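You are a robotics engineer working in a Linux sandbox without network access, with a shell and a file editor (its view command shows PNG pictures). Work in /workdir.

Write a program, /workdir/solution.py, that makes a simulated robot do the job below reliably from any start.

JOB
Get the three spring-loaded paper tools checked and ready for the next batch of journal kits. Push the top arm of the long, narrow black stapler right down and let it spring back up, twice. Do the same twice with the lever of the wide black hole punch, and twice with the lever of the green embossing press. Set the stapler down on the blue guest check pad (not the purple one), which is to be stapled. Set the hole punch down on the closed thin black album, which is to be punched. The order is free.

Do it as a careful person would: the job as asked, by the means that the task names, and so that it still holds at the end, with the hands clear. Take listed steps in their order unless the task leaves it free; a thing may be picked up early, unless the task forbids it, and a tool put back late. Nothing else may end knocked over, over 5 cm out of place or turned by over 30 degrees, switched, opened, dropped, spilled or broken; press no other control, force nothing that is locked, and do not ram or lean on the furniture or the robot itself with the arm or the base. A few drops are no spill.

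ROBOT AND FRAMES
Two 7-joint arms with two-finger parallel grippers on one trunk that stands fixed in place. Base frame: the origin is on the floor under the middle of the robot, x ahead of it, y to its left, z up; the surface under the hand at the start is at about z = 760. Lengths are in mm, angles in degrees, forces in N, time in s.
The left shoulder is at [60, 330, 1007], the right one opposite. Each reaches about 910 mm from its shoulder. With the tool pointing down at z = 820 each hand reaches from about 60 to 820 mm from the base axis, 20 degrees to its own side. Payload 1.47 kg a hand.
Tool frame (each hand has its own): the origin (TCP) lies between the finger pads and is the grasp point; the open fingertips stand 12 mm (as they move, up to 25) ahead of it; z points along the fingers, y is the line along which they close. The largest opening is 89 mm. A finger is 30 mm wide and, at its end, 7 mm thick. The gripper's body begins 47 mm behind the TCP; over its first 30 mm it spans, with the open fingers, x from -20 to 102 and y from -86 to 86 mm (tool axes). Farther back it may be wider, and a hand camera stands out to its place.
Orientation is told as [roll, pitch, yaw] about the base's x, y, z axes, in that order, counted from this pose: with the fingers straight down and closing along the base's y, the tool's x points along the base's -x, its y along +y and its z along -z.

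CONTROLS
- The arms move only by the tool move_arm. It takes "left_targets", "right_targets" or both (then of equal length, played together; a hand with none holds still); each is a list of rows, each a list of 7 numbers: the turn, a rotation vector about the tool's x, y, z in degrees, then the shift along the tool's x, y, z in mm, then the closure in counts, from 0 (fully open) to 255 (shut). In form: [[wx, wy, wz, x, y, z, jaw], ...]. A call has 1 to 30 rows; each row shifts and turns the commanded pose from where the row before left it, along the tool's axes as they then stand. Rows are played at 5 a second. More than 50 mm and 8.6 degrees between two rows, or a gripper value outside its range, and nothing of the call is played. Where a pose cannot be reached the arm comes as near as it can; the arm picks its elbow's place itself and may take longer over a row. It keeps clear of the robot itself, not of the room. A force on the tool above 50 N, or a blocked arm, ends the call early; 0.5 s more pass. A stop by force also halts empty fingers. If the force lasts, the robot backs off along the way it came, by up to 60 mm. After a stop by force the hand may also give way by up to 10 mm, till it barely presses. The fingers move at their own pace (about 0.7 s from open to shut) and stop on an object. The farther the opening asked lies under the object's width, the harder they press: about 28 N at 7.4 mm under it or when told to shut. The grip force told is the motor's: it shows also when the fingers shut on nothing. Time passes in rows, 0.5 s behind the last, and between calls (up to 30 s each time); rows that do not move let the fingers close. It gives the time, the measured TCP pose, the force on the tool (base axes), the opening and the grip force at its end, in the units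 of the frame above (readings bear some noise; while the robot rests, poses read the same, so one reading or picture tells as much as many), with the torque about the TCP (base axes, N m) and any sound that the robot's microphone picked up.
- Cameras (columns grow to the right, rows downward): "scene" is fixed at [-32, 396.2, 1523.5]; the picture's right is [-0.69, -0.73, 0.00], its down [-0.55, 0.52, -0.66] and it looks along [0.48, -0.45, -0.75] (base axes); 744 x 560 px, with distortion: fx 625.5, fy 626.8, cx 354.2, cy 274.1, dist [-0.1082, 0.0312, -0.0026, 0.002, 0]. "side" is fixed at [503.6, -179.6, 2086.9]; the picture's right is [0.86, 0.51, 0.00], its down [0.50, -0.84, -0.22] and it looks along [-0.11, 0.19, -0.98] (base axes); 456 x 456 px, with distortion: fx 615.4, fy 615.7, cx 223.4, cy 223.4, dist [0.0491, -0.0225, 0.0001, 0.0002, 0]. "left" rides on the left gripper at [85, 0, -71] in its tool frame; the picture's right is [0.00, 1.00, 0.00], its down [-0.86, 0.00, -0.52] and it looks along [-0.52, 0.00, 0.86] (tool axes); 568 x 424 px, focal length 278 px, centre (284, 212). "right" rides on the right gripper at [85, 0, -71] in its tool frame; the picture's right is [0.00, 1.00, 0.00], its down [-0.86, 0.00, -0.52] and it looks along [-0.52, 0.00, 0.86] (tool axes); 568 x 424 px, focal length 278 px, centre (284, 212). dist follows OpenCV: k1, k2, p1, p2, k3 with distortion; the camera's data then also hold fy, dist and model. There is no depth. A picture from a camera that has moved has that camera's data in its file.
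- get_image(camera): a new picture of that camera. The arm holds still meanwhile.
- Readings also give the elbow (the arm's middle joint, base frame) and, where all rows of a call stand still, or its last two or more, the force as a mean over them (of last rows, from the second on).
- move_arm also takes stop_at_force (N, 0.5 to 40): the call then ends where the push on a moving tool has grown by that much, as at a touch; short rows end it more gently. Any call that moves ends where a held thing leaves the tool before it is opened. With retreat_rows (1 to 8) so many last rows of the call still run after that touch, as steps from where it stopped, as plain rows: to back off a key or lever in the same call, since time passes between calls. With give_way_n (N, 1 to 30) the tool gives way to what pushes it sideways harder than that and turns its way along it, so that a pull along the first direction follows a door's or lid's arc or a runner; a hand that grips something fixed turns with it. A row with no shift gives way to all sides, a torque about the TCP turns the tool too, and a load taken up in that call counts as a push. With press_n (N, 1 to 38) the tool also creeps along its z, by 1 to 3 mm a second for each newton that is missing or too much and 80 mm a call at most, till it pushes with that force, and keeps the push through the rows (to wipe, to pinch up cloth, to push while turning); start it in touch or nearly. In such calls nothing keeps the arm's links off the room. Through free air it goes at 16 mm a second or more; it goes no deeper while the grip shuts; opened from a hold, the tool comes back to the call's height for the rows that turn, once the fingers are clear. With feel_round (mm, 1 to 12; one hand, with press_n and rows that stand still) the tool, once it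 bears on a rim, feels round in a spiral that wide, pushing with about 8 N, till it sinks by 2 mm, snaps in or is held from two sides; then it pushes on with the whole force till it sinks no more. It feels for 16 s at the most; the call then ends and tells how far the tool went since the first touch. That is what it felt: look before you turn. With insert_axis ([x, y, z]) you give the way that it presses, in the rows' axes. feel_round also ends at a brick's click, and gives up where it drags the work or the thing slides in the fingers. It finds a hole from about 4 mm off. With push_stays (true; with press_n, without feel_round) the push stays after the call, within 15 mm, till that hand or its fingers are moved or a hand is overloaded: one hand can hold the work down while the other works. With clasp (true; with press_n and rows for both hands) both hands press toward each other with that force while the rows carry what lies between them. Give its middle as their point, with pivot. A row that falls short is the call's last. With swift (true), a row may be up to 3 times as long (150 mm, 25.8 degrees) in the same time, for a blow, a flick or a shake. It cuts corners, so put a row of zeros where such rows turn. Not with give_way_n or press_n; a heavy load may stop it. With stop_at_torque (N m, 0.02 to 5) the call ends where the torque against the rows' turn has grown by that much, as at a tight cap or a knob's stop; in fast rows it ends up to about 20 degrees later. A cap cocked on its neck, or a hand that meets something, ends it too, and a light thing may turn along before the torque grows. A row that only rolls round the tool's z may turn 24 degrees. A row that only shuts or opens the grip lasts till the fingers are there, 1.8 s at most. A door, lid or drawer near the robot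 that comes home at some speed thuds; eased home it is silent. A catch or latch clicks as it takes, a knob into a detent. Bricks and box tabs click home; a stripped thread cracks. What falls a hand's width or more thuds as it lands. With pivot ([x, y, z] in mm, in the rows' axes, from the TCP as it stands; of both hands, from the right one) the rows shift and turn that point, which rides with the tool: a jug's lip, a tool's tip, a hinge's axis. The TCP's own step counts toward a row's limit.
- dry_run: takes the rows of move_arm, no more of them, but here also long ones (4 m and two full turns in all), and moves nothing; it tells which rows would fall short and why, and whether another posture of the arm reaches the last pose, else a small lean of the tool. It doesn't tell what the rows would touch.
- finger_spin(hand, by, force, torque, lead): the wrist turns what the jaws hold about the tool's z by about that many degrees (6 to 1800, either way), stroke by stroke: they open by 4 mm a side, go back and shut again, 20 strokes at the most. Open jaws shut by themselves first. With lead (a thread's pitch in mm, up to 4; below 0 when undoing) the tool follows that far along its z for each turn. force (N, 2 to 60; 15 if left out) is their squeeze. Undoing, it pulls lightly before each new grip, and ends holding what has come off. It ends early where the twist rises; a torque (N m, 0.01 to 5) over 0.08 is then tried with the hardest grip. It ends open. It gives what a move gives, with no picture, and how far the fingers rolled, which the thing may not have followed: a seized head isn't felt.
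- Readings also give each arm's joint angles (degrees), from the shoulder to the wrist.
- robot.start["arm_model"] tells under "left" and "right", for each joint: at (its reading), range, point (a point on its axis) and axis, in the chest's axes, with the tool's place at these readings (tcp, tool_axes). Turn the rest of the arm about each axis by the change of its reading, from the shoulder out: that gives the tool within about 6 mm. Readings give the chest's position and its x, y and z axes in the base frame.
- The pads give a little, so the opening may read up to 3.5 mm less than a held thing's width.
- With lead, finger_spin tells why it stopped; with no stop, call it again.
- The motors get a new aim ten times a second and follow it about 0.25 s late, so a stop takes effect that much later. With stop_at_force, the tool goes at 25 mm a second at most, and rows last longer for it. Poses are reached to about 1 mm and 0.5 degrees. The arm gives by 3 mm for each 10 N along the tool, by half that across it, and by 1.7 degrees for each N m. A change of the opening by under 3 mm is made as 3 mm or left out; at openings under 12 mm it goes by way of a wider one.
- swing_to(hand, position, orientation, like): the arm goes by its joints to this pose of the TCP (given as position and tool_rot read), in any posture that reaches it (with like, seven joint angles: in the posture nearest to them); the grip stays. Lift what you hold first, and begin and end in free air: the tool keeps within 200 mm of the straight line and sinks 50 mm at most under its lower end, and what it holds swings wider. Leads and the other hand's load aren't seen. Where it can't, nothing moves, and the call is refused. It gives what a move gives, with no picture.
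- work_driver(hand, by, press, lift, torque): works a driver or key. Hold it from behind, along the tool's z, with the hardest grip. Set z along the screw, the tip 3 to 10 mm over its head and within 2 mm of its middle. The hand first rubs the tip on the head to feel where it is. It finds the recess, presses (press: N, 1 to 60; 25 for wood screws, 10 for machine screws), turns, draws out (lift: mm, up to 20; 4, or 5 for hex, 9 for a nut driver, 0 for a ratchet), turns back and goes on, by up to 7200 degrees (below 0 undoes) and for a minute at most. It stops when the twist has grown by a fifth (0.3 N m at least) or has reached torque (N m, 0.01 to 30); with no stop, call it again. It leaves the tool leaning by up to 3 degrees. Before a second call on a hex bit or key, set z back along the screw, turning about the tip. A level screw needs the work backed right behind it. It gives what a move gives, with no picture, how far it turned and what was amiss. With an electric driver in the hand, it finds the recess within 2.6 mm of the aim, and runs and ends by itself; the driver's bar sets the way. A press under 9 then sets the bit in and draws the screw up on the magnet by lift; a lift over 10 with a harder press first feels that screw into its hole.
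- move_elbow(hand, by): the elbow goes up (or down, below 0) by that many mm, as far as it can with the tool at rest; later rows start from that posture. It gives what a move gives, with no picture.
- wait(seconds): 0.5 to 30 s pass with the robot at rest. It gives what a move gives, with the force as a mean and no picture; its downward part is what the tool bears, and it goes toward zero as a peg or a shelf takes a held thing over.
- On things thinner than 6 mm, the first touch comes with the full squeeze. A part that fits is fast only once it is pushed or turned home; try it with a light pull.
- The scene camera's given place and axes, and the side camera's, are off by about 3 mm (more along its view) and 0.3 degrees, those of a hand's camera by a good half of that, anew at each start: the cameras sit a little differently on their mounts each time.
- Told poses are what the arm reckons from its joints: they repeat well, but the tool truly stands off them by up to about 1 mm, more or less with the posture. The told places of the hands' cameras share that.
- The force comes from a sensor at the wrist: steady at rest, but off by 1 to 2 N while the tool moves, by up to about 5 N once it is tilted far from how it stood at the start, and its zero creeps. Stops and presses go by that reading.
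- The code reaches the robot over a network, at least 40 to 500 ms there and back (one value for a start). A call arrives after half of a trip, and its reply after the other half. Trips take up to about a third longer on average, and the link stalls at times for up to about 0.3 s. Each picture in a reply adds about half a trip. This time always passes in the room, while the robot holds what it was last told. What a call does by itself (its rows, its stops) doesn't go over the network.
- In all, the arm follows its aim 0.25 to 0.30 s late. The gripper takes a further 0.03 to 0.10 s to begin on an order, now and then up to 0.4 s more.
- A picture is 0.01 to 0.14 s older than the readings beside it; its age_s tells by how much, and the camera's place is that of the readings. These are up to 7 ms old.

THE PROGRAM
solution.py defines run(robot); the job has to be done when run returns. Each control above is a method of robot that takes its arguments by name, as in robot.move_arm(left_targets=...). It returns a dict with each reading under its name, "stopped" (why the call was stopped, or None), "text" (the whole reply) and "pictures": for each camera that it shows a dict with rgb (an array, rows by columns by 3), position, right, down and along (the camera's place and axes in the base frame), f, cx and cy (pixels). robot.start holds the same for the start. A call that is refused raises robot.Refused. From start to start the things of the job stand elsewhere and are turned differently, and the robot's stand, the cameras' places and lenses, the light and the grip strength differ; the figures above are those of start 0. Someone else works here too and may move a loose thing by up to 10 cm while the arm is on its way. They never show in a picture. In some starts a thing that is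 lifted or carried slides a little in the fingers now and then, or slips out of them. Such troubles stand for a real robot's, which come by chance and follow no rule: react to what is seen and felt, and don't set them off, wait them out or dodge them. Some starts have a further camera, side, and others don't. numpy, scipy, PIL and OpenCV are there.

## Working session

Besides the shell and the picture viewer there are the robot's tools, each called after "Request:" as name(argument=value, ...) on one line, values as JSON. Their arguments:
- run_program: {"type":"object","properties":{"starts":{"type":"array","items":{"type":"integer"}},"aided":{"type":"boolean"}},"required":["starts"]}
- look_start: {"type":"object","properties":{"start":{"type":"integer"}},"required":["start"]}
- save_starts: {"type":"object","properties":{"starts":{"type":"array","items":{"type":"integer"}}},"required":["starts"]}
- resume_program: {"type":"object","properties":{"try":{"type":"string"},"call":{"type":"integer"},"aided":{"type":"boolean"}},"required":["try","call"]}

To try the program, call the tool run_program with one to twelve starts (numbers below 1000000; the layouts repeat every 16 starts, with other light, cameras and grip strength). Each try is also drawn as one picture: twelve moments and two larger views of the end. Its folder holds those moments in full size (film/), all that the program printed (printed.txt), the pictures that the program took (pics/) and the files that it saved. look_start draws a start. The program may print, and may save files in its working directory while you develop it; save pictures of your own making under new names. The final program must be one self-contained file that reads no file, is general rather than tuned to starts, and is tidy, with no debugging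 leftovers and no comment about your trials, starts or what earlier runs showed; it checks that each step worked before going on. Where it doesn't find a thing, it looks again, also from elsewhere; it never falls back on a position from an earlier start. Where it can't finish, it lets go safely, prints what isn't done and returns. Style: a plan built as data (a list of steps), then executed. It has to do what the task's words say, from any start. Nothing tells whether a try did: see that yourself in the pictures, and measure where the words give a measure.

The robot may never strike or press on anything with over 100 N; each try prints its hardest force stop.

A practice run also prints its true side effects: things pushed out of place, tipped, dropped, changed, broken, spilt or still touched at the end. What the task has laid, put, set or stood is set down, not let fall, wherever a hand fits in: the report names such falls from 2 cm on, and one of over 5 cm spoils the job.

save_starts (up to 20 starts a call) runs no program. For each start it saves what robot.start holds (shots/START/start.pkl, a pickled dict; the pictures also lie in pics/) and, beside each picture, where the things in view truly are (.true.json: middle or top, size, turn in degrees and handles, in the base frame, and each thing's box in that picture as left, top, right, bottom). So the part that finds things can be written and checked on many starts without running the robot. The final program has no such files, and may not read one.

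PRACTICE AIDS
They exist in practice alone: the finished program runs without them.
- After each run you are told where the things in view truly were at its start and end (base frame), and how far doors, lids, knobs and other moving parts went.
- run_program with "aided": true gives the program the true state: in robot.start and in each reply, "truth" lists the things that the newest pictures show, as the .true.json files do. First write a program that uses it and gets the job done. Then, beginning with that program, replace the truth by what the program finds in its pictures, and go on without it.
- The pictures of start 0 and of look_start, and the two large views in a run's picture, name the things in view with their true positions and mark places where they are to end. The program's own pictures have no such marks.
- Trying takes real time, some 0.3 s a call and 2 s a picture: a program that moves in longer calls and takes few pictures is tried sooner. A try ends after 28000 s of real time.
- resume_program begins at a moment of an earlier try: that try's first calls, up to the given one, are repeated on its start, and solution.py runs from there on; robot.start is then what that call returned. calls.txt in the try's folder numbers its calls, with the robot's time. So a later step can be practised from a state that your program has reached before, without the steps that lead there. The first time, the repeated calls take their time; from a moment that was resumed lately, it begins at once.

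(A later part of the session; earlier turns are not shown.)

Request:
run_program(starts=[66,67,68,69,70,71,72,73,74,75,76,77], aided=true)

```text
start 66: the program ran to its end; ended at 348 s after 202 calls; force stops 0; side effects: none; picture: runs/017_start66/film.png
truly, at the start (base frame, mm): stapler arm middle [358.0, 225.0, 801.0], turned to -0.0 degrees (shut 0.0, open 9.0); hole punch lever middle [354.0, 63.0, 818.0], turned to -0.0 degrees (shut 0.0, open 16.0); embossing press lever middle [418.0, -180.0, 808.0], turned to -13.0 degrees (shut -13.0, open 0.0); stapler middle [359.0, 226.0, 776.0], turned -126.0 degrees; guest check pad middle [680.0, 103.0, 771.0], turned -126.0 degrees; hole punch middle [352.0, 73.0, 779.0], turned 10.0 degrees; black album middle [812.0, -72.0, 766.0], turned -79.0 degrees; embossing press middle [435.0, -180.0, 781.0], turned -90.0 degrees; sleigh envelope middle [654.0, 326.0, 765.0], turned -113.0 degrees; top check of the blue pad middle [675.0, 106.0, 774.0], turned to -0.0 degrees (shut 0.0, open 170.0); top check of the purple pad middle [683.0, 107.0, 767.0], turned to -0.0 degrees (shut 0.0, open 170.0); teddy bear envelope middle [693.0, 318.0, 766.0], turned -113.0 degrees; guest check pad middle [688.0, 105.0, 764.0], turned -115.0 degrees; kraft backing card middle [625.0, -235.0, 760.0], turned -92.0 degrees
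truly, at the end (base frame, mm): stapler arm middle [676.0, 104.0, 815.0], turned to -0.0 degrees (shut 0.0, open 9.0); hole punch lever middle [802.0, -73.0, 830.0], turned to -0.0 degrees (shut 0.0, open 16.0); embossing press lever middle [418.0, -180.0, 808.0], turned to -13.0 degrees (shut -13.0, open 0.0); stapler middle [675.0, 105.0, 790.0], turned -36.0 degrees; guest check pad middle [680.0, 103.0, 770.0], turned -126.0 degrees; hole punch middle [812.0, -71.0, 791.0], turned -79.0 degrees; black album middle [812.0, -72.0, 766.0], turned -79.0 degrees; framed journal card middle [625.0, -380.0, 760.0], turned -2.0 degrees
truly, parts that move: stapler arm turns from 0 (shut) to 9 (open) degrees: -0 at the start, -0 to 9 on the way, -0 at the end; hole punch lever turns from 0 (shut) to 16 (open) degrees: -0 at the start, -0 to 16 on the way, -0 at the end; embossing press lever turns from -13 (shut) to 0 (open) degrees: -13 at the start, -13 to 0 on the way, -13 at the end; top check of the blue pad turns from 0 (shut) to 170 (open) degrees: -0 at the start, -0 to -0 on the way, -0 at the end; top check of the purple pad turns from 0 (shut) to 170 (open) degrees: -0 at the start, -0 to -0 on the way, -0 at the end; black album cover turns from 0 (shut) to 178 (open) degrees: -0 at the start, -0 to -0 on the way, -0 at the end; red marbled book cover turns from 0 (shut) to 178 (open) degrees: -0 at the start, -0 to -0 on the way, -0 at the end
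work the lever of the stapler 2 times: the stapler is not where it was seen

start 67: the program ran to its end; ended at 305 s after 176 calls; force stops 0; side effects: none; picture: runs/017_start67/film.png
truly, at the start (base frame, mm): stapler arm middle [621.0, 62.0, 801.0], turned to -0.0 degrees (shut 0.0, open 9.0); hole punch lever middle [475.0, -71.0, 818.0], turned to -0.0 degrees (shut 0.0, open 16.0); embossing press lever middle [568.0, -230.0, 808.0], turned to -13.0 degrees (shut -13.0, open 0.0); stapler middle [622.0, 61.0, 776.0], turned 132.0 degrees; guest check pad middle [830.0, 53.0, 771.0], turned -126.0 degrees; hole punch middle [472.0, -81.0, 779.0], turned 165.0 degrees; black album middle [879.0, -123.0, 766.0], turned 79.0 degrees; embossing press middle [585.0, -230.0, 781.0], turned -90.0 degrees
truly, at the end (base frame, mm): stapler arm middle [830.0, 53.0, 815.0], turned to -0.0 degrees (shut 0.0, open 9.0); hole punch lever middle [885.0, -112.0, 830.0], turned to -0.0 degrees (shut 0.0, open 16.0); embossing press lever middle [568.0, -230.0, 808.0], turned to -13.0 degrees (shut -13.0, open 0.0); stapler middle [831.0, 52.0, 790.0], turned 144.0 degrees; guest check pad middle [830.0, 53.0, 770.0], turned -126.0 degrees; hole punch middle [883.0, -122.0, 791.0], turned 166.0 degrees; black album middle [880.0, -123.0, 766.0], turned 79.0 degrees
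truly, parts that move: stapler arm turns from 0 (shut) to 9 (open) degrees: -0 at the start, -0 to 9 on the way, -0 at the end; hole punch lever turns from 0 (shut) to 16 (open) degrees: -0 at the start, -0 to 16 on the way, -0 at the end; embossing press lever turns from -13 (shut) to 0 (open) degrees: -13 at the start, -13 to 0 on the way, -13 at the end; top check of the blue pad turns from 0 (shut) to 170 (open) degrees: -0 at the start, -0 to -0 on the way, -0 at the end; top check of the purple pad turns from 0 (shut) to 170 (open) degrees: -0 at the start, -0 to -0 on the way, -0 at the end; black album cover turns from 0 (shut) to 178 (open) degrees: -0 at the start, -0 to -0 on the way, -0 at the end; red marbled book cover turns from 0 (shut) to 178 (open) degrees: -0 at the start, -0 to -0 on the way, -0 at the end

start 68: the program ran to its end; ended at 418 s after 196 calls; force stops 0; side effects: none; picture: runs/017_start68/film.png
truly, at the start (base frame, mm): stapler arm middle [325.0, 113.0, 801.0], turned to -0.0 degrees (shut 0.0, open 9.0); hole punch lever middle [397.0, -59.0, 818.0], turned to -0.0 degrees (shut 0.0, open 16.0); embossing press lever middle [418.0, -230.0, 808.0], turned to -13.0 degrees (shut -13.0, open 0.0); stapler middle [324.0, 112.0, 776.0], turned 35.0 degrees; guest check pad middle [680.0, 53.0, 771.0], turned -126.0 degrees; hole punch middle [400.0, -69.0, 779.0], turned -166.0 degrees; black album middle [626.0, -84.0, 766.0], turned 88.0 degrees; embossing press middle [435.0, -230.0, 781.0], turned -90.0 degrees; black album cover middle [626.0, -81.0, 771.0], turned to -0.0 degrees (shut 0.0, open 178.0); kraft backing card middle [625.0, -285.0, 760.0], turned -92.0 degrees; top check of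 the blue pad middle [675.0, 56.0, 774.0], turned to -0.0 degrees (shut 0.0, open 170.0); top check of the purple pad middle [683.0, 57.0, 767.0], turned to -0.0 degrees (shut 0.0, open 170.0); framed journal card middle [625.0, -430.0, 760.0], turned -2.0 degrees; guest check pad middle [688.0, 55.0, 764.0], turned -115.0 degrees; order card middle [750.0, -285.0, 760.0], turned -88.0 degrees
truly, at the end (base frame, mm): stapler arm middle [680.0, 55.0, 815.0], turned to -0.0 degrees (shut 0.0, open 9.0); hole punch lever middle [616.0, -81.0, 830.0], turned to -0.0 degrees (shut 0.0, open 16.0); embossing press lever middle [418.0, -230.0, 808.0], turned to -13.0 degrees (shut -13.0, open 0.0); stapler middle [681.0, 54.0, 790.0], turned 144.0 degrees; guest check pad middle [680.0, 53.0, 770.0], turned -126.0 degrees; hole punch middle [627.0, -81.0, 791.0], turned -92.0 degrees; black album middle [626.0, -84.0, 766.0], turned 88.0 degrees; embossing press middle [435.0, -230.0, 781.0], turned -90.0 degrees; framed journal card middle [625.0, -430.0, 760.0], turned -2.0 degrees
truly, parts that move: stapler arm turns from 0 (shut) to 9 (open) degrees: -0 at the start, -0 to 9 on the way, -0 at the end; hole punch lever turns from 0 (shut) to 16 (open) degrees: -0 at the start, -0 to 16 on the way, -0 at the end; embossing press lever turns from -13 (shut) to 0 (open) degrees: -13 at the start, -13 to 0 on the way, -13 at the end; black album cover turns from 0 (shut) to 178 (open) degrees: -0 at the start, -0 to -0 on the way, -0 at the end; top check of the blue pad turns from 0 (shut) to 170 (open) degrees: -0 at the start, -0 to -0 on the way, -0 at the end; top check of the purple pad turns from 0 (shut) to 170 (open) degrees: -0 at the start, -0 to -0 on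 the way, -0 at the end
work the lever of the stapler 2 times: the lever of the stapler was not felt at its stop

start 69: the program ran to its end; ended at 350 s after 184 calls; force stops 0; side effects: none; picture: runs/017_start69/film.png
truly, at the start (base frame, mm): stapler arm middle [340.0, 270.0, 801.0], turned to -0.0 degrees (shut 0.0, open 9.0); hole punch lever middle [426.0, -19.0, 818.0], turned to -0.0 degrees (shut 0.0, open 16.0); embossing press lever middle [417.0, -330.0, 808.0], turned to -13.0 degrees (shut -13.0, open 0.0); stapler middle [339.0, 269.0, 776.0], turned 28.0 degrees; guest check pad middle [680.0, -47.0, 771.0], turned -126.0 degrees; hole punch middle [422.0, -28.0, 779.0], turned 155.0 degrees; black album middle [637.0, -216.0, 766.0], turned 87.0 degrees; embossing press middle [435.0, -330.0, 781.0], turned -90.0 degrees; black album cover middle [637.0, -213.0, 771.0], turned to -0.0 degrees (shut 0.0, open 178.0); kraft backing card middle [625.0, -385.0, 760.0], turned -92.0 degrees; sleigh envelope middle [654.0, 176.0, 765.0], turned -113.0 degrees; top check of the blue pad middle [675.0, -44.0, 774.0], turned to -0.0 degrees (shut 0.0, open 170.0); top check of the purple pad middle [683.0, -43.0, 767.0], turned to -0.0 degrees (shut 0.0, open 170.0)
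truly, at the end (base frame, mm): stapler arm middle [680.0, -48.0, 815.0], turned to -0.0 degrees (shut 0.0, open 9.0); hole punch lever middle [638.0, -205.0, 830.0], turned to -0.0 degrees (shut 0.0, open 16.0); embossing press lever middle [418.0, -330.0, 808.0], turned to -13.0 degrees (shut -13.0, open 0.0); stapler middle [679.0, -46.0, 790.0], turned -36.0 degrees; guest check pad middle [680.0, -47.0, 770.0], turned -126.0 degrees; hole punch middle [638.0, -215.0, 791.0], turned 177.0 degrees; black album middle [637.0, -216.0, 766.0], turned 87.0 degrees; embossing press middle [435.0, -330.0, 781.0], turned -90.0 degrees; kraft backing card middle [625.0, -385.0, 760.0], turned -92.0 degrees
truly, parts that move: stapler arm turns from 0 (shut) to 9 (open) degrees: -0 at the start, -0 to 9 on the way, -0 at the end; hole punch lever turns from 0 (shut) to 16 (open) degrees: -0 at the start, -0 to 16 on the way, -0 at the end; embossing press lever turns from -13 (shut) to 0 (open) degrees: -13 at the start, -13 to 0 on the way, -13 at the end; black album cover turns from 0 (shut) to 178 (open) degrees: -0 at the start, -0 to -0 on the way, -0 at the end; top check of the blue pad turns from 0 (shut) to 170 (open) degrees: -0 at the start, -0 to -0 on the way, -0 at the end; top check of the purple pad turns from 0 (shut) to 170 (open) degrees: -0 at the start, -0 to -0 on the way, -0 at the end; red marbled book cover turns from 0 (shut) to 178 (open) degrees: -0 at the start, -0 to -0 on the way, -0 at the end

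start 70: the program ran to its end; ended at 369 s after 183 calls; force stops 0; side effects: none; picture: runs/017_start70/film.png
truly, at the start (base frame, mm): stapler arm middle [500.0, 189.0, 801.0], turned to -0.0 degrees (shut 0.0, open 9.0); hole punch lever middle [383.0, 29.0, 818.0], turned to -0.0 degrees (shut 0.0, open 16.0); embossing press lever middle [467.0, -330.0, 808.0], turned to -13.0 degrees (shut -13.0, open 0.0); stapler middle [500.0, 188.0, 776.0], turned 94.0 degrees; guest check pad middle [730.0, -47.0, 771.0], turned -126.0 degrees; hole punch middle [374.0, 33.0, 779.0], turned 66.0 degrees; black album middle [676.0, -184.0, 766.0], turned 88.0 degrees; embossing press middle [485.0, -330.0, 781.0], turned -90.0 degrees; black album cover middle [676.0, -181.0, 771.0], turned to -0.0 degrees (shut 0.0, open 178.0); top check of the blue pad middle [725.0, -44.0, 774.0], turned to -0.0 degrees (shut 0.0, open 170.0); kraft backing card middle [675.0, -385.0, 760.0], turned -92.0 degrees; top check of the purple pad middle [733.0, -43.0, 767.0], turned to -0.0 degrees (shut 0.0, open 170.0); guest check pad middle [738.0, -45.0, 764.0], turned -115.0 degrees
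truly, at the end (base frame, mm): stapler arm middle [729.0, -46.0, 815.0], turned to -0.0 degrees (shut 0.0, open 9.0); hole punch lever middle [678.0, -193.0, 830.0], turned to -0.0 degrees (shut 0.0, open 16.0); embossing press lever middle [468.0, -330.0, 808.0], turned to -13.0 degrees (shut -13.0, open 0.0); stapler middle [728.0, -45.0, 790.0], turned -36.0 degrees; guest check pad middle [730.0, -47.0, 770.0], turned -126.0 degrees; hole punch middle [678.0, -182.0, 791.0], turned -5.0 degrees; black album middle [676.0, -184.0, 766.0], turned 88.0 degrees; embossing press middle [485.0, -330.0, 781.0], turned -90.0 degrees
truly, parts that move: stapler arm turns from 0 (shut) to 9 (open) degrees: -0 at the start, -0 to 9 on the way, -0 at the end; hole punch lever turns from 0 (shut) to 16 (open) degrees: -0 at the start, -0 to 16 on the way, -0 at the end; embossing press lever turns from -13 (shut) to 0 (open) degrees: -13 at the start, -13 to 0 on the way, -13 at the end; black album cover turns from 0 (shut) to 178 (open) degrees: -0 at the start, -0 to -0 on the way, -0 at the end; top check of the blue pad turns from 0 (shut) to 170 (open) degrees: -0 at the start, -0 to -0 on the way, -0 at the end; top check of the purple pad turns from 0 (shut) to 170 (open) degrees: -0 at the start, -0 to -0 on the way, -0 at the end

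start 71: the program ran to its end; ended at 294 s after 172 calls; force stops 0; side effects: none; picture: runs/017_start71/film.png
truly, at the start (base frame, mm): stapler arm middle [559.0, 129.0, 801.0], turned to -0.0 degrees (shut 0.0, open 9.0); hole punch lever middle [393.0, 52.0, 818.0], turned to -0.0 degrees (shut 0.0, open 16.0); embossing press lever middle [468.0, -280.0, 808.0], turned to -13.0 degrees (shut -13.0, open 0.0); stapler middle [559.0, 130.0, 776.0], turned -95.0 degrees; guest check pad middle [730.0, 3.0, 771.0], turned -126.0 degrees; hole punch middle [393.0, 42.0, 779.0], turned -178.0 degrees; black album middle [676.0, -134.0, 766.0], turned 88.0 degrees; embossing press middle [485.0, -280.0, 781.0], turned -90.0 degrees; sleigh envelope middle [704.0, 226.0, 765.0], turned -113.0 degrees; teddy bear envelope middle [743.0, 218.0, 766.0], turned -113.0 degrees; grey receipt card middle [724.0, 313.0, 769.0], turned -92.0 degrees; top check of the blue pad middle [725.0, 6.0, 774.0], turned to -0.0 degrees (shut 0.0, open 170.0); top check of the purple pad middle [733.0, 7.0, 767.0], turned to -0.0 degrees (shut 0.0, open 170.0)
truly, at the end (base frame, mm): stapler arm middle [732.0, 4.0, 815.0], turned to -0.0 degrees (shut 0.0, open 9.0); hole punch lever middle [674.0, -122.0, 830.0], turned to -0.0 degrees (shut 0.0, open 16.0); embossing press lever middle [468.0, -280.0, 808.0], turned to -13.0 degrees (shut -13.0, open 0.0); stapler middle [731.0, 6.0, 790.0], turned -35.0 degrees; guest check pad middle [730.0, 3.0, 770.0], turned -126.0 degrees; hole punch middle [673.0, -132.0, 791.0], turned 178.0 degrees; black album middle [676.0, -134.0, 766.0], turned 88.0 degrees; embossing press middle [485.0, -280.0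, 781.0], turned -90.0 degrees
truly, parts that move: stapler arm turns from 0 (shut) to 9 (open) degrees: -0 at the start, -0 to 9 on the way, -0 at the end; hole punch lever turns from 0 (shut) to 16 (open) degrees: -0 at the start, -0 to 16 on the way, -0 at the end; embossing press lever turns from -13 (shut) to 0 (open) degrees: -13 at the start, -13 to 0 on the way, -13 at the end; top check of the blue pad turns from 0 (shut) to 170 (open) degrees: -0 at the start, -0 to -0 on the way, -0 at the end; top check of the purple pad turns from 0 (shut) to 170 (open) degrees: -0 at the start, -0 to -0 on the way, -0 at the end; black album cover turns from 0 (shut) to 178 (open) degrees: -0 at the start, -0 to -0 on the way, -0 at the end; red marbled book cover turns from 0 (shut) to 178 (open) degrees: -0 at the start, -0 to -0 on the way, -0 at the end

start 72: the program ran to its end; ended at 387 s after 223 calls; force stops 0; side effects: none; picture: runs/017_start72/film.png
truly, at the start (base frame, mm): stapler arm middle [569.0, 338.0, 801.0], turned to -0.0 degrees (shut 0.0, open 9.0); hole punch lever middle [437.0, 127.0, 818.0], turned to -0.0 degrees (shut 0.0, open 16.0); embossing press lever middle [518.0, -230.0, 808.0], turned to -13.0 degrees (shut -13.0, open 0.0); stapler middle [570.0, 337.0, 776.0], turned 151.0 degrees; guest check pad middle [780.0, 53.0, 771.0], turned -126.0 degrees; hole punch middle [439.0, 117.0, 779.0], turned -166.0 degrees; black album middle [726.0, -84.0, 766.0], turned 88.0 degrees; embossing press middle [535.0, -230.0, 781.0], turned -90.0 degrees
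truly, at the end (base frame, mm): stapler arm middle [781.0, 54.0, 815.0], turned to -0.0 degrees (shut 0.0, open 9.0); hole punch lever middle [715.0, -83.0, 830.0], turned to -0.0 degrees (shut 0.0, open 16.0); embossing press lever middle [518.0, -230.0, 808.0], turned to -13.0 degrees (shut -13.0, open 0.0); stapler middle [780.0, 55.0, 790.0], turned -35.0 degrees; guest check pad middle [780.0, 52.0, 770.0], turned -126.0 degrees; hole punch middle [725.0, -83.0, 791.0], turned -93.0 degrees; black album middle [726.0, -84.0, 766.0], turned 88.0 degrees
truly, parts that move: stapler arm turns from 0 (shut) to 9 (open) degrees: -0 at the start, -0 to 9 on the way, -0 at the end; hole punch lever turns from 0 (shut) to 16 (open) degrees: -0 at the start, -0 to 16 on the way, -0 at the end; embossing press lever turns from -13 (shut) to 0 (open) degrees: -13 at the start, -13 to 0 on the way, -13 at the end; top check of the blue pad turns from 0 (shut) to 170 (open) degrees: -0 at the start, -0 to -0 on the way, -0 at the end; top check of the purple pad turns from 0 (shut) to 170 (open) degrees: -0 at the start, -0 to -0 on the way, -0 at the end; black album cover turns from 0 (shut) to 178 (open) degrees: -0 at the start, -0 to -0 on the way, -0 at the end
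set the stapler on the blue guest check pad: the stapler slid in the fingers
set the stapler on the blue guest check pad: the stapler is not between the fingers
set the stapler on the blue guest check pad: the stapler slid in the fingers

start 73: the program ran to its end; ended at 309 s after 178 calls; force stops 0; side effects: none; picture: runs/017_start73/film.png
truly, at the start (base frame, mm): stapler arm middle [569.0, 428.0, 801.0], turned to -0.0 degrees (shut 0.0, open 9.0); hole punch lever middle [451.0, 116.0, 818.0], turned to -0.0 degrees (shut 0.0, open 16.0); embossing press lever middle [518.0, -180.0, 808.0], turned to -13.0 degrees (shut -13.0, open 0.0); stapler middle [569.0, 427.0, 776.0], turned 76.0 degrees; guest check pad middle [780.0, 103.0, 771.0], turned -126.0 degrees; hole punch middle [446.0, 125.0, 779.0], turned 28.0 degrees; black album middle [726.0, -34.0, 766.0], turned 88.0 degrees; embossing press middle [535.0, -180.0, 781.0], turned -90.0 degrees
truly, at the end (base frame, mm): stapler arm middle [780.0, 104.0, 815.0], turned to -0.0 degrees (shut 0.0, open 9.0); hole punch lever middle [727.0, -41.0, 830.0], turned to -0.0 degrees (shut 0.0, open 16.0); embossing press lever middle [518.0, -180.0, 808.0], turned to -13.0 degrees (shut -13.0, open 0.0); stapler middle [782.0, 104.0, 790.0], turned 144.0 degrees; guest check pad middle [780.0, 103.0, 770.0], turned -126.0 degrees; hole punch middle [727.0, -31.0, 791.0], turned -2.0 degrees; black album middle [726.0, -34.0, 766.0], turned 88.0 degrees
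truly, parts that move: stapler arm turns from 0 (shut) to 9 (open) degrees: -0 at the start, -0 to 9 on the way, -0 at the end; hole punch lever turns from 0 (shut) to 16 (open) degrees: -0 at the start, -0 to 16 on the way, -0 at the end; embossing press lever turns from -13 (shut) to 0 (open) degrees: -13 at the start, -13 to 0 on the way, -13 at the end; black album cover turns from 0 (shut) to 178 (open) degrees: -0 at the start, -0 to -0 on the way, -0 at the end; top check of the blue pad turns from 0 (shut) to 170 (open) degrees: -0 at the start, -0 to -0 on the way, -0 at the end; top check of the purple pad turns from 0 (shut) to 170 (open) degrees: -0 at the start, -0 to -0 on the way, -0 at the end

start 74: the program ran to its end; ended at 327 s after 183 calls; force stops 0; side effects: none; picture: runs/017_start74/film.png
truly, at the start (base frame, mm): stapler arm middle [437.0, 422.0, 801.0], turned to -0.0 degrees (shut 0.0, open 9.0); hole punch lever middle [485.0, 124.0, 818.0], turned to -0.0 degrees (shut 0.0, open 16.0); embossing press lever middle [468.0, -180.0, 808.0], turned to -13.0 degrees (shut -13.0, open 0.0); stapler middle [437.0, 421.0, 776.0], turned 95.0 degrees; guest check pad middle [730.0, 103.0, 771.0], turned -126.0 degrees; hole punch middle [487.0, 134.0, 779.0], turned -13.0 degrees; black album middle [718.0, -75.0, 766.0], turned 92.0 degrees; embossing press middle [485.0, -180.0, 781.0], turned -90.0 degrees; black album cover middle [718.0, -72.0, 771.0], turned to -0.0 degrees (shut 0.0, open 178.0); kraft backing card middle [675.0, -235.0, 760.0], turned -92.0 degrees; top check of the blue pad middle [725.0, 106.0, 774.0], turned to -0.0 degrees (shut 0.0, open 170.0); top check of the purple pad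 middle [733.0, 107.0, 767.0], turned to -0.0 degrees (shut 0.0, open 170.0); guest check pad middle [738.0, 105.0, 764.0], turned -115.0 degrees; sleigh envelope middle [704.0, 326.0, 765.0], turned -113.0 degrees
truly, at the end (base frame, mm): stapler arm middle [730.0, 100.0, 815.0], turned to -0.0 degrees (shut 0.0, open 9.0); hole punch lever middle [714.0, -77.0, 830.0], turned to -0.0 degrees (shut 0.0, open 16.0); embossing press lever middle [468.0, -180.0, 808.0], turned to -13.0 degrees (shut -13.0, open 0.0); stapler middle [731.0, 100.0, 789.0], turned 144.0 degrees; guest check pad middle [730.0, 103.0, 770.0], turned -126.0 degrees; hole punch middle [725.0, -76.0, 791.0], turned -86.0 degrees; black album middle [718.0, -75.0, 766.0], turned 92.0 degrees
truly, parts that move: stapler arm turns from 0 (shut) to 9 (open) degrees: -0 at the start, -0 to 9 on the way, -0 at the end; hole punch lever turns from 0 (shut) to 16 (open) degrees: -0 at the start, -0 to 16 on the way, -0 at the end; embossing press lever turns from -13 (shut) to 0 (open) degrees: -13 at the start, -13 to 0 on the way, -13 at the end; black album cover turns from 0 (shut) to 178 (open) degrees: -0 at the start, -0 to -0 on the way, -0 at the end; top check of the blue pad turns from 0 (shut) to 170 (open) degrees: -0 at the start, -0 to -0 on the way, -0 at the end; top check of the purple pad turns from 0 (shut) to 170 (open) degrees: -0 at the start, -0 to -0 on the way, -0 at the end

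start 75: the program ran to its end; ended at 301 s after 174 calls; force stops 0; side effects: none; picture: runs/017_start75/film.png
truly, at the start (base frame, mm): stapler arm middle [413.0, 377.0, 801.0], turned to -0.0 degrees (shut 0.0, open 9.0); hole punch lever middle [455.0, -29.0, 818.0], turned to -0.0 degrees (shut 0.0, open 16.0); embossing press lever middle [418.0, -230.0, 808.0], turned to -13.0 degrees (shut -13.0, open 0.0); stapler middle [412.0, 378.0, 776.0], turned -35.0 degrees; guest check pad middle [680.0, 53.0, 771.0], turned -126.0 degrees; hole punch middle [465.0, -28.0, 779.0], turned -83.0 degrees; black album middle [626.0, -84.0, 766.0], turned 88.0 degrees; embossing press middle [435.0, -230.0, 781.0], turned -90.0 degrees; black album cover middle [626.0, -81.0, 771.0], turned to -0.0 degrees (shut 0.0, open 178.0)
truly, at the end (base frame, mm): stapler arm middle [684.0, 52.0, 815.0], turned to -0.0 degrees (shut 0.0, open 9.0); hole punch lever middle [618.0, -82.0, 830.0], turned to -0.0 degrees (shut 0.0, open 16.0); embossing press lever middle [418.0, -230.0, 808.0], turned to -13.0 degrees (shut -13.0, open 0.0); stapler middle [682.0, 53.0, 790.0], turned -35.0 degrees; guest check pad middle [680.0, 53.0, 770.0], turned -126.0 degrees; hole punch middle [628.0, -83.0, 791.0], turned -92.0 degrees; black album middle [626.0, -84.0, 766.0], turned 88.0 degrees; embossing press middle [435.0, -230.0, 781.0], turned -90.0 degrees; framed journal card middle [625.0, -430.0, 760.0], turned -2.0 degrees
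truly, parts that move: stapler arm turns from 0 (shut) to 9 (open) degrees: -0 at the start, -0 to 9 on the way, -0 at the end; hole punch lever turns from 0 (shut) to 16 (open) degrees: -0 at the start, -0 to 16 on the way, -0 at the end; embossing press lever turns from -13 (shut) to 0 (open) degrees: -13 at the start, -13 to 0 on the way, -13 at the end; black album cover turns from 0 (shut) to 178 (open) degrees: -0 at the start, -0 to -0 on the way, -0 at the end; top check of the blue pad turns from 0 (shut) to 170 (open) degrees: -0 at the start, -0 to -0 on the way, -0 at the end; top check of the purple pad turns from 0 (shut) to 170 (open) degrees: -0 at the start, -0 to -0 on the way, -0 at the end

start 76: the program ran to its end; ended at 316 s after 175 calls; force stops 0; side effects: none; picture: runs/017_start76/film.png
truly, at the start (base frame, mm): stapler arm middle [372.0, 152.0, 801.0], turned to -0.0 degrees (shut 0.0, open 9.0); hole punch lever middle [487.0, -127.0, 818.0], turned to -0.0 degrees (shut 0.0, open 16.0); embossing press lever middle [467.0, -330.0, 808.0], turned to -13.0 degrees (shut -13.0, open 0.0); stapler middle [373.0, 153.0, 776.0], turned -114.0 degrees; guest check pad middle [730.0, -47.0, 771.0], turned -126.0 degrees; hole punch middle [483.0, -117.0, 779.0], turned 20.0 degrees; black album middle [652.0, -230.0, 766.0], turned -180.0 degrees; embossing press middle [485.0, -330.0, 781.0], turned -90.0 degrees; black album cover middle [648.0, -230.0, 771.0], turned to -0.0 degrees (shut 0.0, open 178.0)
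truly, at the end (base frame, mm): stapler arm middle [731.0, -46.0, 815.0], turned to -0.0 degrees (shut 0.0, open 9.0); hole punch lever middle [651.0, -238.0, 830.0], turned to -0.0 degrees (shut 0.0, open 16.0); embossing press lever middle [468.0, -330.0, 808.0], turned to -13.0 degrees (shut -13.0, open 0.0); stapler middle [730.0, -45.0, 790.0], turned -36.0 degrees; guest check pad middle [730.0, -47.0, 770.0], turned -126.0 degrees; hole punch middle [653.0, -228.0, 791.0], turned -15.0 degrees; black album middle [652.0, -230.0, 766.0], turned -180.0 degrees; embossing press middle [485.0, -330.0, 781.0], turned -90.0 degrees
truly, parts that move: stapler arm turns from 0 (shut) to 9 (open) degrees: -0 at the start, -0 to 9 on the way, -0 at the end; hole punch lever turns from 0 (shut) to 16 (open) degrees: -0 at the start, -0 to 16 on the way, -0 at the end; embossing press lever turns from -13 (shut) to 0 (open) degrees: -13 at the start, -13 to 0 on the way, -13 at the end; black album cover turns from 0 (shut) to 178 (open) degrees: -0 at the start, -0 to -0 on the way, -0 at the end; top check of the blue pad turns from 0 (shut) to 170 (open) degrees: -0 at the start, -0 to -0 on the way, -0 at the end; top check of the purple pad turns from 0 (shut) to 170 (open) degrees: -0 at the start, -0 to -0 on the way, -0 at the end

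start 77: the program ran to its end; ended at 332 s after 198 calls; force stops 0; side effects: none; picture: runs/017_start77/film.png
truly, at the start (base frame, mm): stapler arm middle [509.0, 139.0, 801.0], turned to -0.0 degrees (shut 0.0, open 9.0); hole punch lever middle [445.0, -52.0, 818.0], turned to -0.0 degrees (shut 0.0, open 16.0); embossing press lever middle [518.0, -230.0, 808.0], turned to -13.0 degrees (shut -13.0, open 0.0); stapler middle [510.0, 138.0, 776.0], turned 140.0 degrees; guest check pad middle [780.0, 53.0, 771.0], turned -126.0 degrees; hole punch middle [441.0, -42.0, 779.0], turned 22.0 degrees; black album middle [726.0, -84.0, 766.0], turned 88.0 degrees; embossing press middle [535.0, -230.0, 781.0], turned -90.0 degrees
truly, at the end (base frame, mm): stapler arm middle [778.0, 53.0, 815.0], turned to -0.0 degrees (shut 0.0, open 9.0); hole punch lever middle [726.0, -96.0, 830.0], turned to -0.0 degrees (shut 0.0, open 16.0); embossing press lever middle [518.0, -230.0, 808.0], turned to -13.0 degrees (shut -13.0, open 0.0); stapler middle [779.0, 52.0, 789.0], turned 144.0 degrees; guest check pad middle [780.0, 53.0, 770.0], turned -126.0 degrees; hole punch middle [726.0, -86.0, 791.0], turned 1.0 degrees; black album middle [726.0, -84.0, 766.0], turned 88.0 degrees
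truly, parts that move: stapler arm turns from 0 (shut) to 9 (open) degrees: -0 at the start, -0 to 9 on the way, -0 at the end; hole punch lever turns from 0 (shut) to 16 (open) degrees: -0 at the start, -0 to 16 on the way, -0 at the end; embossing press lever turns from -13 (shut) to 0 (open) degrees: -13 at the start, -13 to 0 on the way, -13 at the end; top check of the blue pad turns from 0 (shut) to 170 (open) degrees: -0 at the start, -0 to -0 on the way, -0 at the end; top check of the purple pad turns from 0 (shut) to 170 (open) degrees: -0 at the start, -0 to -0 on the way, -0 at the end; black album cover turns from 0 (shut) to 178 (open) degrees: -0 at the start, -0 to -0 on the way, -0 at the end
work the lever of the hole punch 2 times: the lever of the hole punch was not felt to spring back
```

```bash
cd /workdir; C='cut -c1-190'; echo == 66; grep -B4 -E "^work" runs/017_start66/dev.txt | $C; echo == 68;  grep -B12 -A2 -E "^work" runs/017_start68/dev.txt | $C; grep -A14 -E "^work" runs/017_start68/dev.txt | grep see | $C; echo == 77; grep -B18 -A10 -E "^work" runs/017_start77/dev.txt | $C
```

```text
== 66
    49.6 move_ l n=3 p=[393.9 268.2 910. ] F=[ 0.1  0.3 -0.1] T=[-0.05, 0.0, 0.01] w=0.0   
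    52.8 move_ l n=5 p=[394.5 267.8 865.6] F=[-0.2  0.2  0.3] T=[-0.03, -0.04, 0.01] w=0.0   
  see#8 stapler v1 (423,206,760,-105) 0.79/0.71 err 1.3,-3.3,-0.7
  see#11 stapler v4 (423,206,760,-105) 0.73/0.55 err 1.3,-3.1,-0.7
work the lever of the stapler 2 times: the stapler is not where it was seen
== 68
  see#6 black alb v6 (627,-82,760,88) 0.89/0.46 err 0.6,2.5,-0.4
  see#6 blue gues v6 (681,55,768,-125) 0.72/0.59 err 0.6,2.0,0.6
  see#6 embossing v6 (436,-230,760,-90) 0.62/0.45 err 1.1,-0.1,0.0
  see#6 hole punc v6 (400,-68,760,-165) 0.70/0.43 err -0.5,0.6,1.0
  see#6 stapler v6 (325,112,760,38) 0.61/0.54 err 1.1,0.5,3.4
    49.8 swing l n=0 p=[281.6  78.2 979.9] F=[ 0.4  0.  -0.1] T=[0.02, 0.07, -0.01] w=88.9 [ 38. -27.   9. 140.   5.  67.  -7.]  
  see#7 stapler v1 (326,110,760,35) 1.01/0.62 err 2.4,-1.5,0.2
    52.9 move_ l n=3 p=[282.   78.9 908.7] F=[ 0.2 -0.3  0.1] T=[0.05, 0.02, -0.01] w=0.0   
    56.2 move_ l n=5 p=[282.   79.2 865. ] F=[ 0.1 -0.1  0.1] T=[0.01, 0.02, 0.0] w=0.0   
  see#8 stapler v1 (326,110,760,35) 0.97/0.48 err 2.5,-1.8,0.3
    61.3 move_ l n=9 p=[282.4  78.9 819.9] F=[ 0.1 -0.1  0. ] T=[0.02, 0.02, 0.0] w=0.0   
    64.0 move_ l n=8 p=[282.7  78.9 814.2] F=[ 0.2 -0.1  0.1] T=[0.02, 0.02, 0.0] w=0.0   
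work the lever of the stapler 2 times: the lever of the stapler was not felt at its stop
    66.6 move_ l n=7 p=[281.9  78.7 980.4] F=[ 0.4 -0.2  0. ] T=[0.03, 0.06, -0.02] w=0.0   
    69.9 swing l n=0 p=[ 379.5  450.1 1130.8] F=[ 0.3 -0.1 -0.2] T=[-0.02, -0.03, -0.03] w=0.0 [ -46.  -27.  -10.  133.   54.   94. -111.]  
  see#12 black alb v4 (627,-82,760,88) 1.03/0.39 err 0.6,1.8,-0.4
  see#12 blue gues v4 (681,54,768,-125) 0.87/0.63 err 1.1,1.0,0.6
  see#12 embossing v4 (436,-230,760,-90) 0.76/0.42 err 1.1,-0.1,0.0
  see#12 hole punc v4 (399,-69,760,-166) 0.82/0.54 err -1.2,-0.1,-0.5
  see#18 stapler v6 (417,95,760,22) 0.80/0.65 err 1.6,1.1,0.6
  see#19 stapler v1 (417,92,760,22) 1.04/0.64 err 1.6,-1.9,0.9
== 77
    66.0 move_ l n=9 p=[551.7 100.8 825.7] F=[-0.7 -0.4  9.8] T=[-0.05, 0.06, 0.02] w=0.0   heard: thud
    68.0 move_ l n=7 p=[550.1 102.3 837.5] F=[-0.6  0.7  1.5] T=[0.0, 0.01, 0.0] w=0.0   
    70.2 move_ l n=8 p=[549.8 102.6 865.3] F=[ 0.3  0.1 -0.5] T=[-0.01, 0.05, 0.0] w=0.0   
    72.0 move_ l n=5 p=[549.7 102.8 980.7] F=[ 0.2 -0.4 -0.2] T=[0.07, 0.02, 0.01] w=0.0   
    76.4 swing l n=0 p=[ 379.7  449.7 1130.3] F=[0.6 0.7 0.6] T=[0.02, 0.09, -0.11] w=0.0 [ -43.  -28.  -12.  133.   54.   93. -110.]  
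    78.2 move_ l n=3 p=[ 379.8  449.7 1130.2] F=[0.3 0.5 0.5] T=[0.02, 0.06, -0.08] w=88.8   
    81.4 swing r n=0 p=[453.3 -71.1 979.9] F=[ 0.6 -0.4  0.1] T=[0.06, 0.11, 0.0] w=88.8 [ 21.   0.  12. 115.   0.  66.  12.]  
  see#10 hole punc v1 (439,-42,760,23) 0.82/0.44 err -1.8,-0.0,0.6
    83.0 move_ r n=3 p=[453.3 -73.4 909.6] F=[ 0.4 -0.2  0.6] T=[0.04, 0.04, -0.01] w=0.0   
    85.5 move_ r n=4 p=[453.2 -73.5 878.7] F=[-0.1  0.2  0. ] T=[-0.04, -0.01, 0.0] w=0.0   
  see#11 hole punc v1 (439,-42,760,21) 0.98/0.50 err -2.1,0.1,-0.6
    89.8 move_ r n=10 p=[454.  -70.9 833.6] F=[-3.3  0.3 12.7] T=[0.02, 0.0, 0.0] w=0.0   
    91.8 move_ r n=7 p=[454.4 -69.6 832.6] F=[-4.2  0.3 16.7] T=[0.02, 0.01, 0.0] w=0.0   
    93.6 move_ r n=6 p=[454.6 -69.1 832.1] F=[-4.6  0.9 19.6] T=[0.0, 0.01, 0.0] w=0.0   
    96.0 move_ r n=9 p=[452.6 -73.7 850.1] F=[ 0.1 -0.2  0. ] T=[0.02, 0.01, 0.0] w=0.0   
    98.2 move_ r n=8 p=[452.7 -73.5 878.4] F=[ 0.3 -0.2  0. ] T=[0.03, 0.05, 0.0] w=0.0   
   100.6 move_ r n=9 p=[452.6 -73.8 850.9] F=[ 0.1 -0.1  0. ] T=[0.01, 0.01, 0.0] w=0.0   
   102.9 move_ r n=8 p=[452.5 -73.9 878.1] F=[ 0.1 -0.3  0.3] T=[0.04, 0.01, 0.01] w=0.0   
work the lever of the hole punch 2 times: the lever of the hole punch was not felt to spring back
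   104.5 move_ r n=5 p=[452.3 -74.2 981. ] F=[0. 0. 0.] T=[0.0, 0.0, -0.01] w=0.0   
   107.7 swing r n=0 p=[ 380.  -450.2 1130.1] F=[ 0.2  0.  -0.3] T=[0.02, 0.02, 0.01] w=0.0 [ -43.  -27.  -13.  133.   54.   93. -110.]  
   109.5 move_ r n=3 p=[ 380.1 -450.1 1130.1] F=[ 0.2  0.  -0.3] T=[0.02, 0.01, 0.01] w=88.8   
  see#15 black alb v4 (725,-83,760,87) 1.04/0.44 err -1.0,1.0,-1.0
  see#15 blue gues v4 (779,53,768,-126) 0.92/0.60 err -1.1,-0.2,0.0
  see#15 embossing v4 (534,-229,760,-90) 0.71/0.42 err -1.1,0.8,-0.3
  see#15 stapler v4 (510,140,760,140) 0.80/0.57 err -0.2,1.7,-0.4
   116.5 swing l n=0 p=[ 345.   190.1 1140.2] F=[-0.3 -0.4 -0.4] T=[0.05, -0.08, 0.03] w=88.8 [ 44. -56.  -1. 144. -29.  66.  49.]  
   120.4 swing r n=0 p=[ 345.3 -190.2 1140. ] F=[ 0.2 -0.1  0.6] T=[0.0, 0.08, 0.01] w=88.8 [ 44. -56.  -1. 144. -29.  66.  49.]  
   124.6 swing r n=0 p=[ 380.4 -450.5 1129.8] F=[ 0.3  0.1 -0.3] T=[0.03, 0.0, 0.01] w=88.8 [ -43.  -27.  -12.  133.   54.   93. -111.]  
```

```bash
cd /workdir; C='cut -c1-200'; grep -B11 -E "^set" runs/017_start72/dev.txt | sed 's/stopped in row.*got/STOP/' | $C
```

```text
   155.2 move_ l n=3 p=[547.5 349.2 909.8] F=[-0.2  0.2  0.6] T=[-0.01, 0.02, 0.0] w=71.6   
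  see#21 stapler v1 (569,337,760,151) 0.75/0.58 err -1.3,0.1,0.3
   157.9 move_ l n=2 p=[547.9 348.8 868.9] F=[0.  0.2 0.4] T=[-0.01, 0.02, 0.0] w=71.6    | st [570. 337. 776.] y151 t0 f760
  see#22 stapler v1 (568,338,760,152) 0.80/0.61 err -1.7,0.6,0.7
   159.9 move_ l n=4 p=[548.1 349.1 868.4] F=[0.  0.3 0.5] T=[-0.03, 0.02, 0.0] w=71.6    | st [570. 337. 776.] y151 t0 f760
   163.3 move_ l n=2 p=[565.8 339.7 803.8] F=[-0.2  0.1  0.3] T=[0.0, 0.0, 0.01] w=71.6    | st [570. 337. 776.] y151 t0 f760
   165.0 move_ l n=3 p=[565.6 339.5 804. ] F=[0.1 0.1 0.3] T=[-0.01, 0.02, 0.05] w=35.3    | st [570. 337. 776.] y151 t0 f760
   167.5 move_ l n=4 p=[565.6 339.2 825.7] F=[0.9 0.2 0.1] T=[-0.04, -0.02, 0.01] w=35.6    | st [574. 335. 776.] y151 t0 f760
  hold#24 0.19
   169.5 move_ l n=3 p=[565.6 339.3 825.7] F=[0.1 0.1 0.2] T=[-0.01, 0.03, 0.0] w=72.4    | st [574. 335. 776.] y151 t0 f760
   173.7 move_ l n=3 p=[542.4 352.1 910.3] F=[-0.1  0.5  0.4] T=[-0.05, 0.02, -0.02] w=72.4   
set the stapler on the blue guest check pad: the stapler slid in the fingers
--
   187.6 move_ l n=3 p=[552.4 345.4 980.1] F=[0.  0.2 0.4] T=[-0.02, 0.03, 0.0] w=72.0   
  see#29 stapler v1 (572,335,760,152) 0.82/0.69 err -1.9,-0.3,1.0
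   189.5 move_ l n=3 p=[551.2 346.2 909.9] F=[ 0.2 -0.1  0.8] T=[0.03, 0.07, 0.01] w=72.0   
  see#30 stapler v1 (572,335,760,152) 0.73/0.56 err -1.8,-0.0,0.7
   192.3 move_ l n=2 p=[551.3 346.3 868.9] F=[-0.1  0.2  0.4] T=[-0.02, 0.01, 0.0] w=72.0    | st [574. 335. 776.] y151 t0 f760
  see#31 stapler v1 (572,335,760,152) 0.81/0.61 err -1.8,0.3,1.0
   194.2 move_ l n=4 p=[551.3 346.6 869. ] F=[-0.2  0.   0.4] T=[0.0, 0.0, 0.01] w=72.0    | st [574. 335. 776.] y151 t0 f760
   197.6 move_ l n=2 p=[569.1 336.7 804.2] F=[-0.4 -1.   0.1] T=[0.01, 0.01, 0.0] w=71.6    | st [602. 403. 776.] y126 t1 f760
   199.6 move_ l n=3 p=[569.  337.2 804.1] F=[0.1 0.1 0.2] T=[-0.01, 0.03, 0.0] w=0.0   
   201.4 move_ l n=3 p=[569.  337.1 804.1] F=[-0.4 -0.5  0. ] T=[-0.03, 0.02, -0.02] w=72.0    | st [602. 403. 776.] y126 t1 f760
   205.7 move_ l n=3 p=[545.8 349.4 887.9] F=[-0.1  0.2  0.2] T=[-0.03, 0.0, 0.0] w=72.0   
set the stapler on the blue guest check pad: the stapler is not between the fingers
--
   271.8 move_ l n=5 p=[749.8 106.3 837. ] F=[-0.1  0.4 -2.2] T=[-0.04, 0.02, -0.01] w=35.3    | st [752. 106. 805.] y-11 t1 f787
  hold#56 0.70
   274.5 move_ l n=5 p=[763.4  81.8 837.1] F=[ 0.   0.4 -2. ] T=[-0.04, 0.04, -0.01] w=35.3    | st [765.  81. 805.] y-23 t1 f788
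  hold#57 0.71
   277.3 move_ l n=5 p=[777.3  56.4 836.7] F=[-0.1  0.2 -2.1] T=[-0.02, 0.01, 0.0] w=35.3    | st [778.  55. 801.] y-35 t2 f782
  hold#58 0.57
   279.4 move_ l n=4 p=[778.4  56.3 826.4] F=[-0.3  0.1  0.2] T=[-0.07, -0.1, -0.01] w=35.3  STOP  | st [780.  55. 791.] y-35 t1 f773
   280.9 move_ l n=4 p=[778.8  56.2 826. ] F=[-0.1  0.1  1.7] T=[-0.1, -0.16, 0.0] w=35.3    | st [780.  55. 790.] y-35 t1 f773
   282.4 move_ l n=4 p=[778.5  55.8 825.3] F=[-0.1  0.5  4.1] T=[-0.14, -0.29, 0.02] w=35.3    | st [780.  55. 790.] y-35 t1 f773
   285.0 move_ l n=3 p=[778.3  55.9 825.6] F=[-0.4  0.   0.1] T=[0.0, -0.05, 0.03] w=71.6    | st [780.  55. 790.] y-35 t1 f773
   289.2 move_ l n=3 p=[755.2  71.3 906.2] F=[-0.1  0.1  0.2] T=[-0.01, 0.01, 0.01] w=71.6   
set the stapler on the blue guest check pad: the stapler slid in the fingers
```

```bash
cd /workdir; grep -A32 -E "^work" runs/017_start77/dev.txt | tail -22 | cut -c1-150; grep -h "thud" runs/017*/dev.txt | wc -l;  grep -h "thud" runs/017_start7[0-3]/dev.txt | cut -c1-150
```

```text
   128.6 swing l n=0 p=[ 379.8  450.6 1129.8] F=[0.  0.3 0.4] T=[0.04, 0.04, -0.03] w=88.8 [ -43.  -27.  -12.  133.   54.   93. -110.]  
  see#21 hole punc v6 (508,-75,760,18) 0.66/0.51 err -0.5,0.0,0.0
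   137.6 swing r n=0 p=[ 518.5 -106.9  980. ] F=[0.1 0.2 0.4] T=[-0.03, 0.0, -0.01] w=88.8 [ 22.   7.   4. 106.  -0.  67.   8.]  
  see#22 hole punc v1 (506,-75,760,18) 0.88/0.42 err -2.4,0.5,0.0
   139.1 move_ r n=3 p=[ 516.7 -107.3  909. ] F=[ 0.4 -0.1  0.5] T=[0.01, 0.04, 0.0] w=0.0   
   141.6 move_ r n=4 p=[ 516.7 -107.6  878. ] F=[ 0.2 -0.1  0.1] T=[0.0, 0.02, 0.01] w=0.0   
  see#23 hole punc v1 (506,-76,760,18) 1.00/0.48 err -2.3,-0.9,0.0
   145.9 move_ r n=10 p=[ 519.9 -111.8  836.7] F=[-1.4 -7.4 16.8] T=[-0.24, 0.22, 0.09] w=0.0   heard: thud
   147.7 move_ r n=6 p=[ 520.  -111.6  836.6] F=[-3.3 -8.2 21. ] T=[-0.25, 0.28, 0.09] w=0.0   
   150.1 move_ r n=9 p=[ 517.7 -106.4  852.4] F=[0.7 2.2 3.1] T=[0.04, -0.04, 0.0] w=0.0   
   152.3 move_ r n=8 p=[ 516.  -108.8  878. ] F=[-0.1 -0.1  0. ] T=[0.01, -0.03, 0.0] w=0.0   
  see#24 hole punc v1 (506,-76,760,18) 1.00/0.50 err -1.9,-0.6,0.0
   156.6 move_ r n=10 p=[ 519.8 -111.7  836.4] F=[-3.3 -8.1 16.8] T=[-0.19, 0.19, 0.07] w=0.0   heard: thud
   158.4 move_ r n=6 p=[ 519.8 -111.5  836.4] F=[-3.7 -8.5 20.8] T=[-0.2, 0.24, 0.07] w=0.0   
   160.9 move_ r n=9 p=[ 517.5 -106.6  852.6] F=[1.3 1.9 3.5] T=[0.08, 0.0, 0.0] w=0.0   
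   163.1 move_ r n=8 p=[ 516.7 -108.1  877.9] F=[ 0.  -0.2  0.2] T=[0.03, -0.01, 0.0] w=0.0   
   164.8 move_ r n=5 p=[ 516.  -108.2  979.5] F=[ 0.7 -0.4  0.1] T=[0.04, 0.09, 0.0] w=0.0   
   167.3 swing r n=0 p=[ 476.9 -229.3  979.9] F=[-0.2 -0.2  0.2] T=[0.03, -0.03, 0.0] w=0.0 [ 15.  -8.  -1. 124.  -0.  64. -76.]  
   169.1 move_ r n=3 p=[ 477.3 -229.   979.7] F=[0.4 0.  0.1] T=[-0.01, 0.05, 0.0] w=88.8   
  see#25 embossing v1 (534,-230,760,-90) 0.73/0.46 err -1.1,-0.4,0.2
   170.8 move_ r n=3 p=[ 476.2 -230.6  909.5] F=[0.3 0.  0.1] T=[0.0, 0.03, 0.01] w=0.0   
   172.5 move_ r n=4 p=[ 476.3 -230.   898. ] F=[ 0.2 -0.2  0.5] T=[0.03, 0.02, 0.0] w=0.0   
71
    66.1 move_ l n=9 p=[504.5 130.6 824.1] F=[-3.5 -1.9 10.3] T=[0.0, 0.12, 0.02] w=0.0   heard: thud
    75.8 move_ l n=9 p=[505.1 130.6 824.3] F=[-0.9 -3.2  7.5] T=[-0.05, 0.1, 0.0] w=0.0   heard: thud
   101.6 move_ l n=10 p=[409.9  14.5 837. ] F=[ 5.  -1.2 13.9] T=[0.05, -0.16, -0.05] w=0.0   heard: thud
   141.1 move_ r n=10 p=[ 429.8 -329.3  849.8] F=[-4.4 -1.4 12.8] T=[-0.06, 0.09, 0.0] w=0.0   heard: thud
   153.7 move_ r n=10 p=[ 430.  -328.6  850. ] F=[-5.7 -0.4 13.7] T=[-0.07, 0.11, 0.0] w=0.0   heard: thud
    61.4 move_ l n=9 p=[567.7 188.5 824.1] F=[-3.1  4.3  9.9] T=[0.02, 0.1, -0.03] w=0.0   heard: thud
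    70.0 move_ l n=9 p=[568.2 188.7 823.9] F=[-3.   4.1  9.9] T=[0.05, 0.11, -0.04] w=0.0   heard: thud
    91.1 move_ l n=10 p=[393.5  77.6 836.2] F=[-5.2  9.2 20.4] T=[0.23, 0.17, -0.06] w=0.0   heard: thud
   100.2 move_ l n=10 p=[393.5  78.  836.2] F=[-4.6  9.2 19.8] T=[0.23, 0.35, -0.12] w=0.0   heard: thud
   121.5 move_ r n=10 p=[ 426.8 -278.8  850.1] F=[-4.8 -0.9 13.2] T=[-0.08, 0.21, 0.0] w=0.0   heard: thud
   131.0 move_ r n=10 p=[ 426.8 -278.7  850. ] F=[-3.7 -0.5 13. ] T=[-0.08, 0.21, 0.0] w=0.0   heard: thud
    60.1 move_ l n=9 p=[620.7 308.8 825.2] F=[-0.1 -1.1  8.6] T=[-0.05, 0.02, 0.0] w=0.0   heard: thud
    70.7 move_ l n=9 p=[620.9 309.2 825.2] F=[ 0.7 -0.9  7.7] T=[-0.06, 0.03, 0.01] w=0.0   heard: thud
    91.9 move_ l n=10 p=[433.4 148.9 836.9] F=[-6.1  8.  22.1] T=[0.17, 0.23, -0.07] w=0.0   heard: thud
   101.1 move_ l n=10 p=[433.4 148.4 836.8] F=[-4.5  7.7 21.1] T=[0.18, 0.41, -0.11] w=0.0   heard: thud
   122.4 move_ r n=10 p=[ 477.7 -231.   849.8] F=[-4.4 -1.5 13.2] T=[-0.03, 0.13, 0.03] w=0.0   heard: thud
   132.0 move_ r n=10 p=[ 477.9 -230.9  849.9] F=[-3.9  0.2 11.6] T=[0.01, 0.08, 0.02] w=0.0   heard: thud
    60.7 move_ l n=9 p=[556.2 370.  824.8] F=[-3.4 -1.8 11.5] T=[-0.09, 0.16, 0.01] w=0.0   heard: thud
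    69.3 move_ l n=9 p=[555.8 369.2 824.5] F=[-2.6 -2.7  9.6] T=[-0.12, 0.09, 0.01] w=0.0   heard: thud
    89.4 move_ l n=10 p=[466.7  87.8 836.6] F=[ 1.2 -5.1 13.8] T=[-0.12, 0.1, 0.0] w=0.0   heard: thud
   100.8 move_ l n=10 p=[466.8  88.  836.8] F=[ 0.  -4.  15.1] T=[-0.14, 0.04, -0.07] w=0.0   heard: thud
   123.9 move_ r n=10 p=[ 480.1 -179.3  850.7] F=[-3.3 -1.  13.3] T=[0.01, 0.08, -0.02] w=0.0   heard: thud
   135.2 move_ r n=10 p=[ 479.7 -180.7  850.7] F=[-4.6 -1.  14.1] T=[0.01, 0.09, -0.01] w=0.0   heard: thud
```

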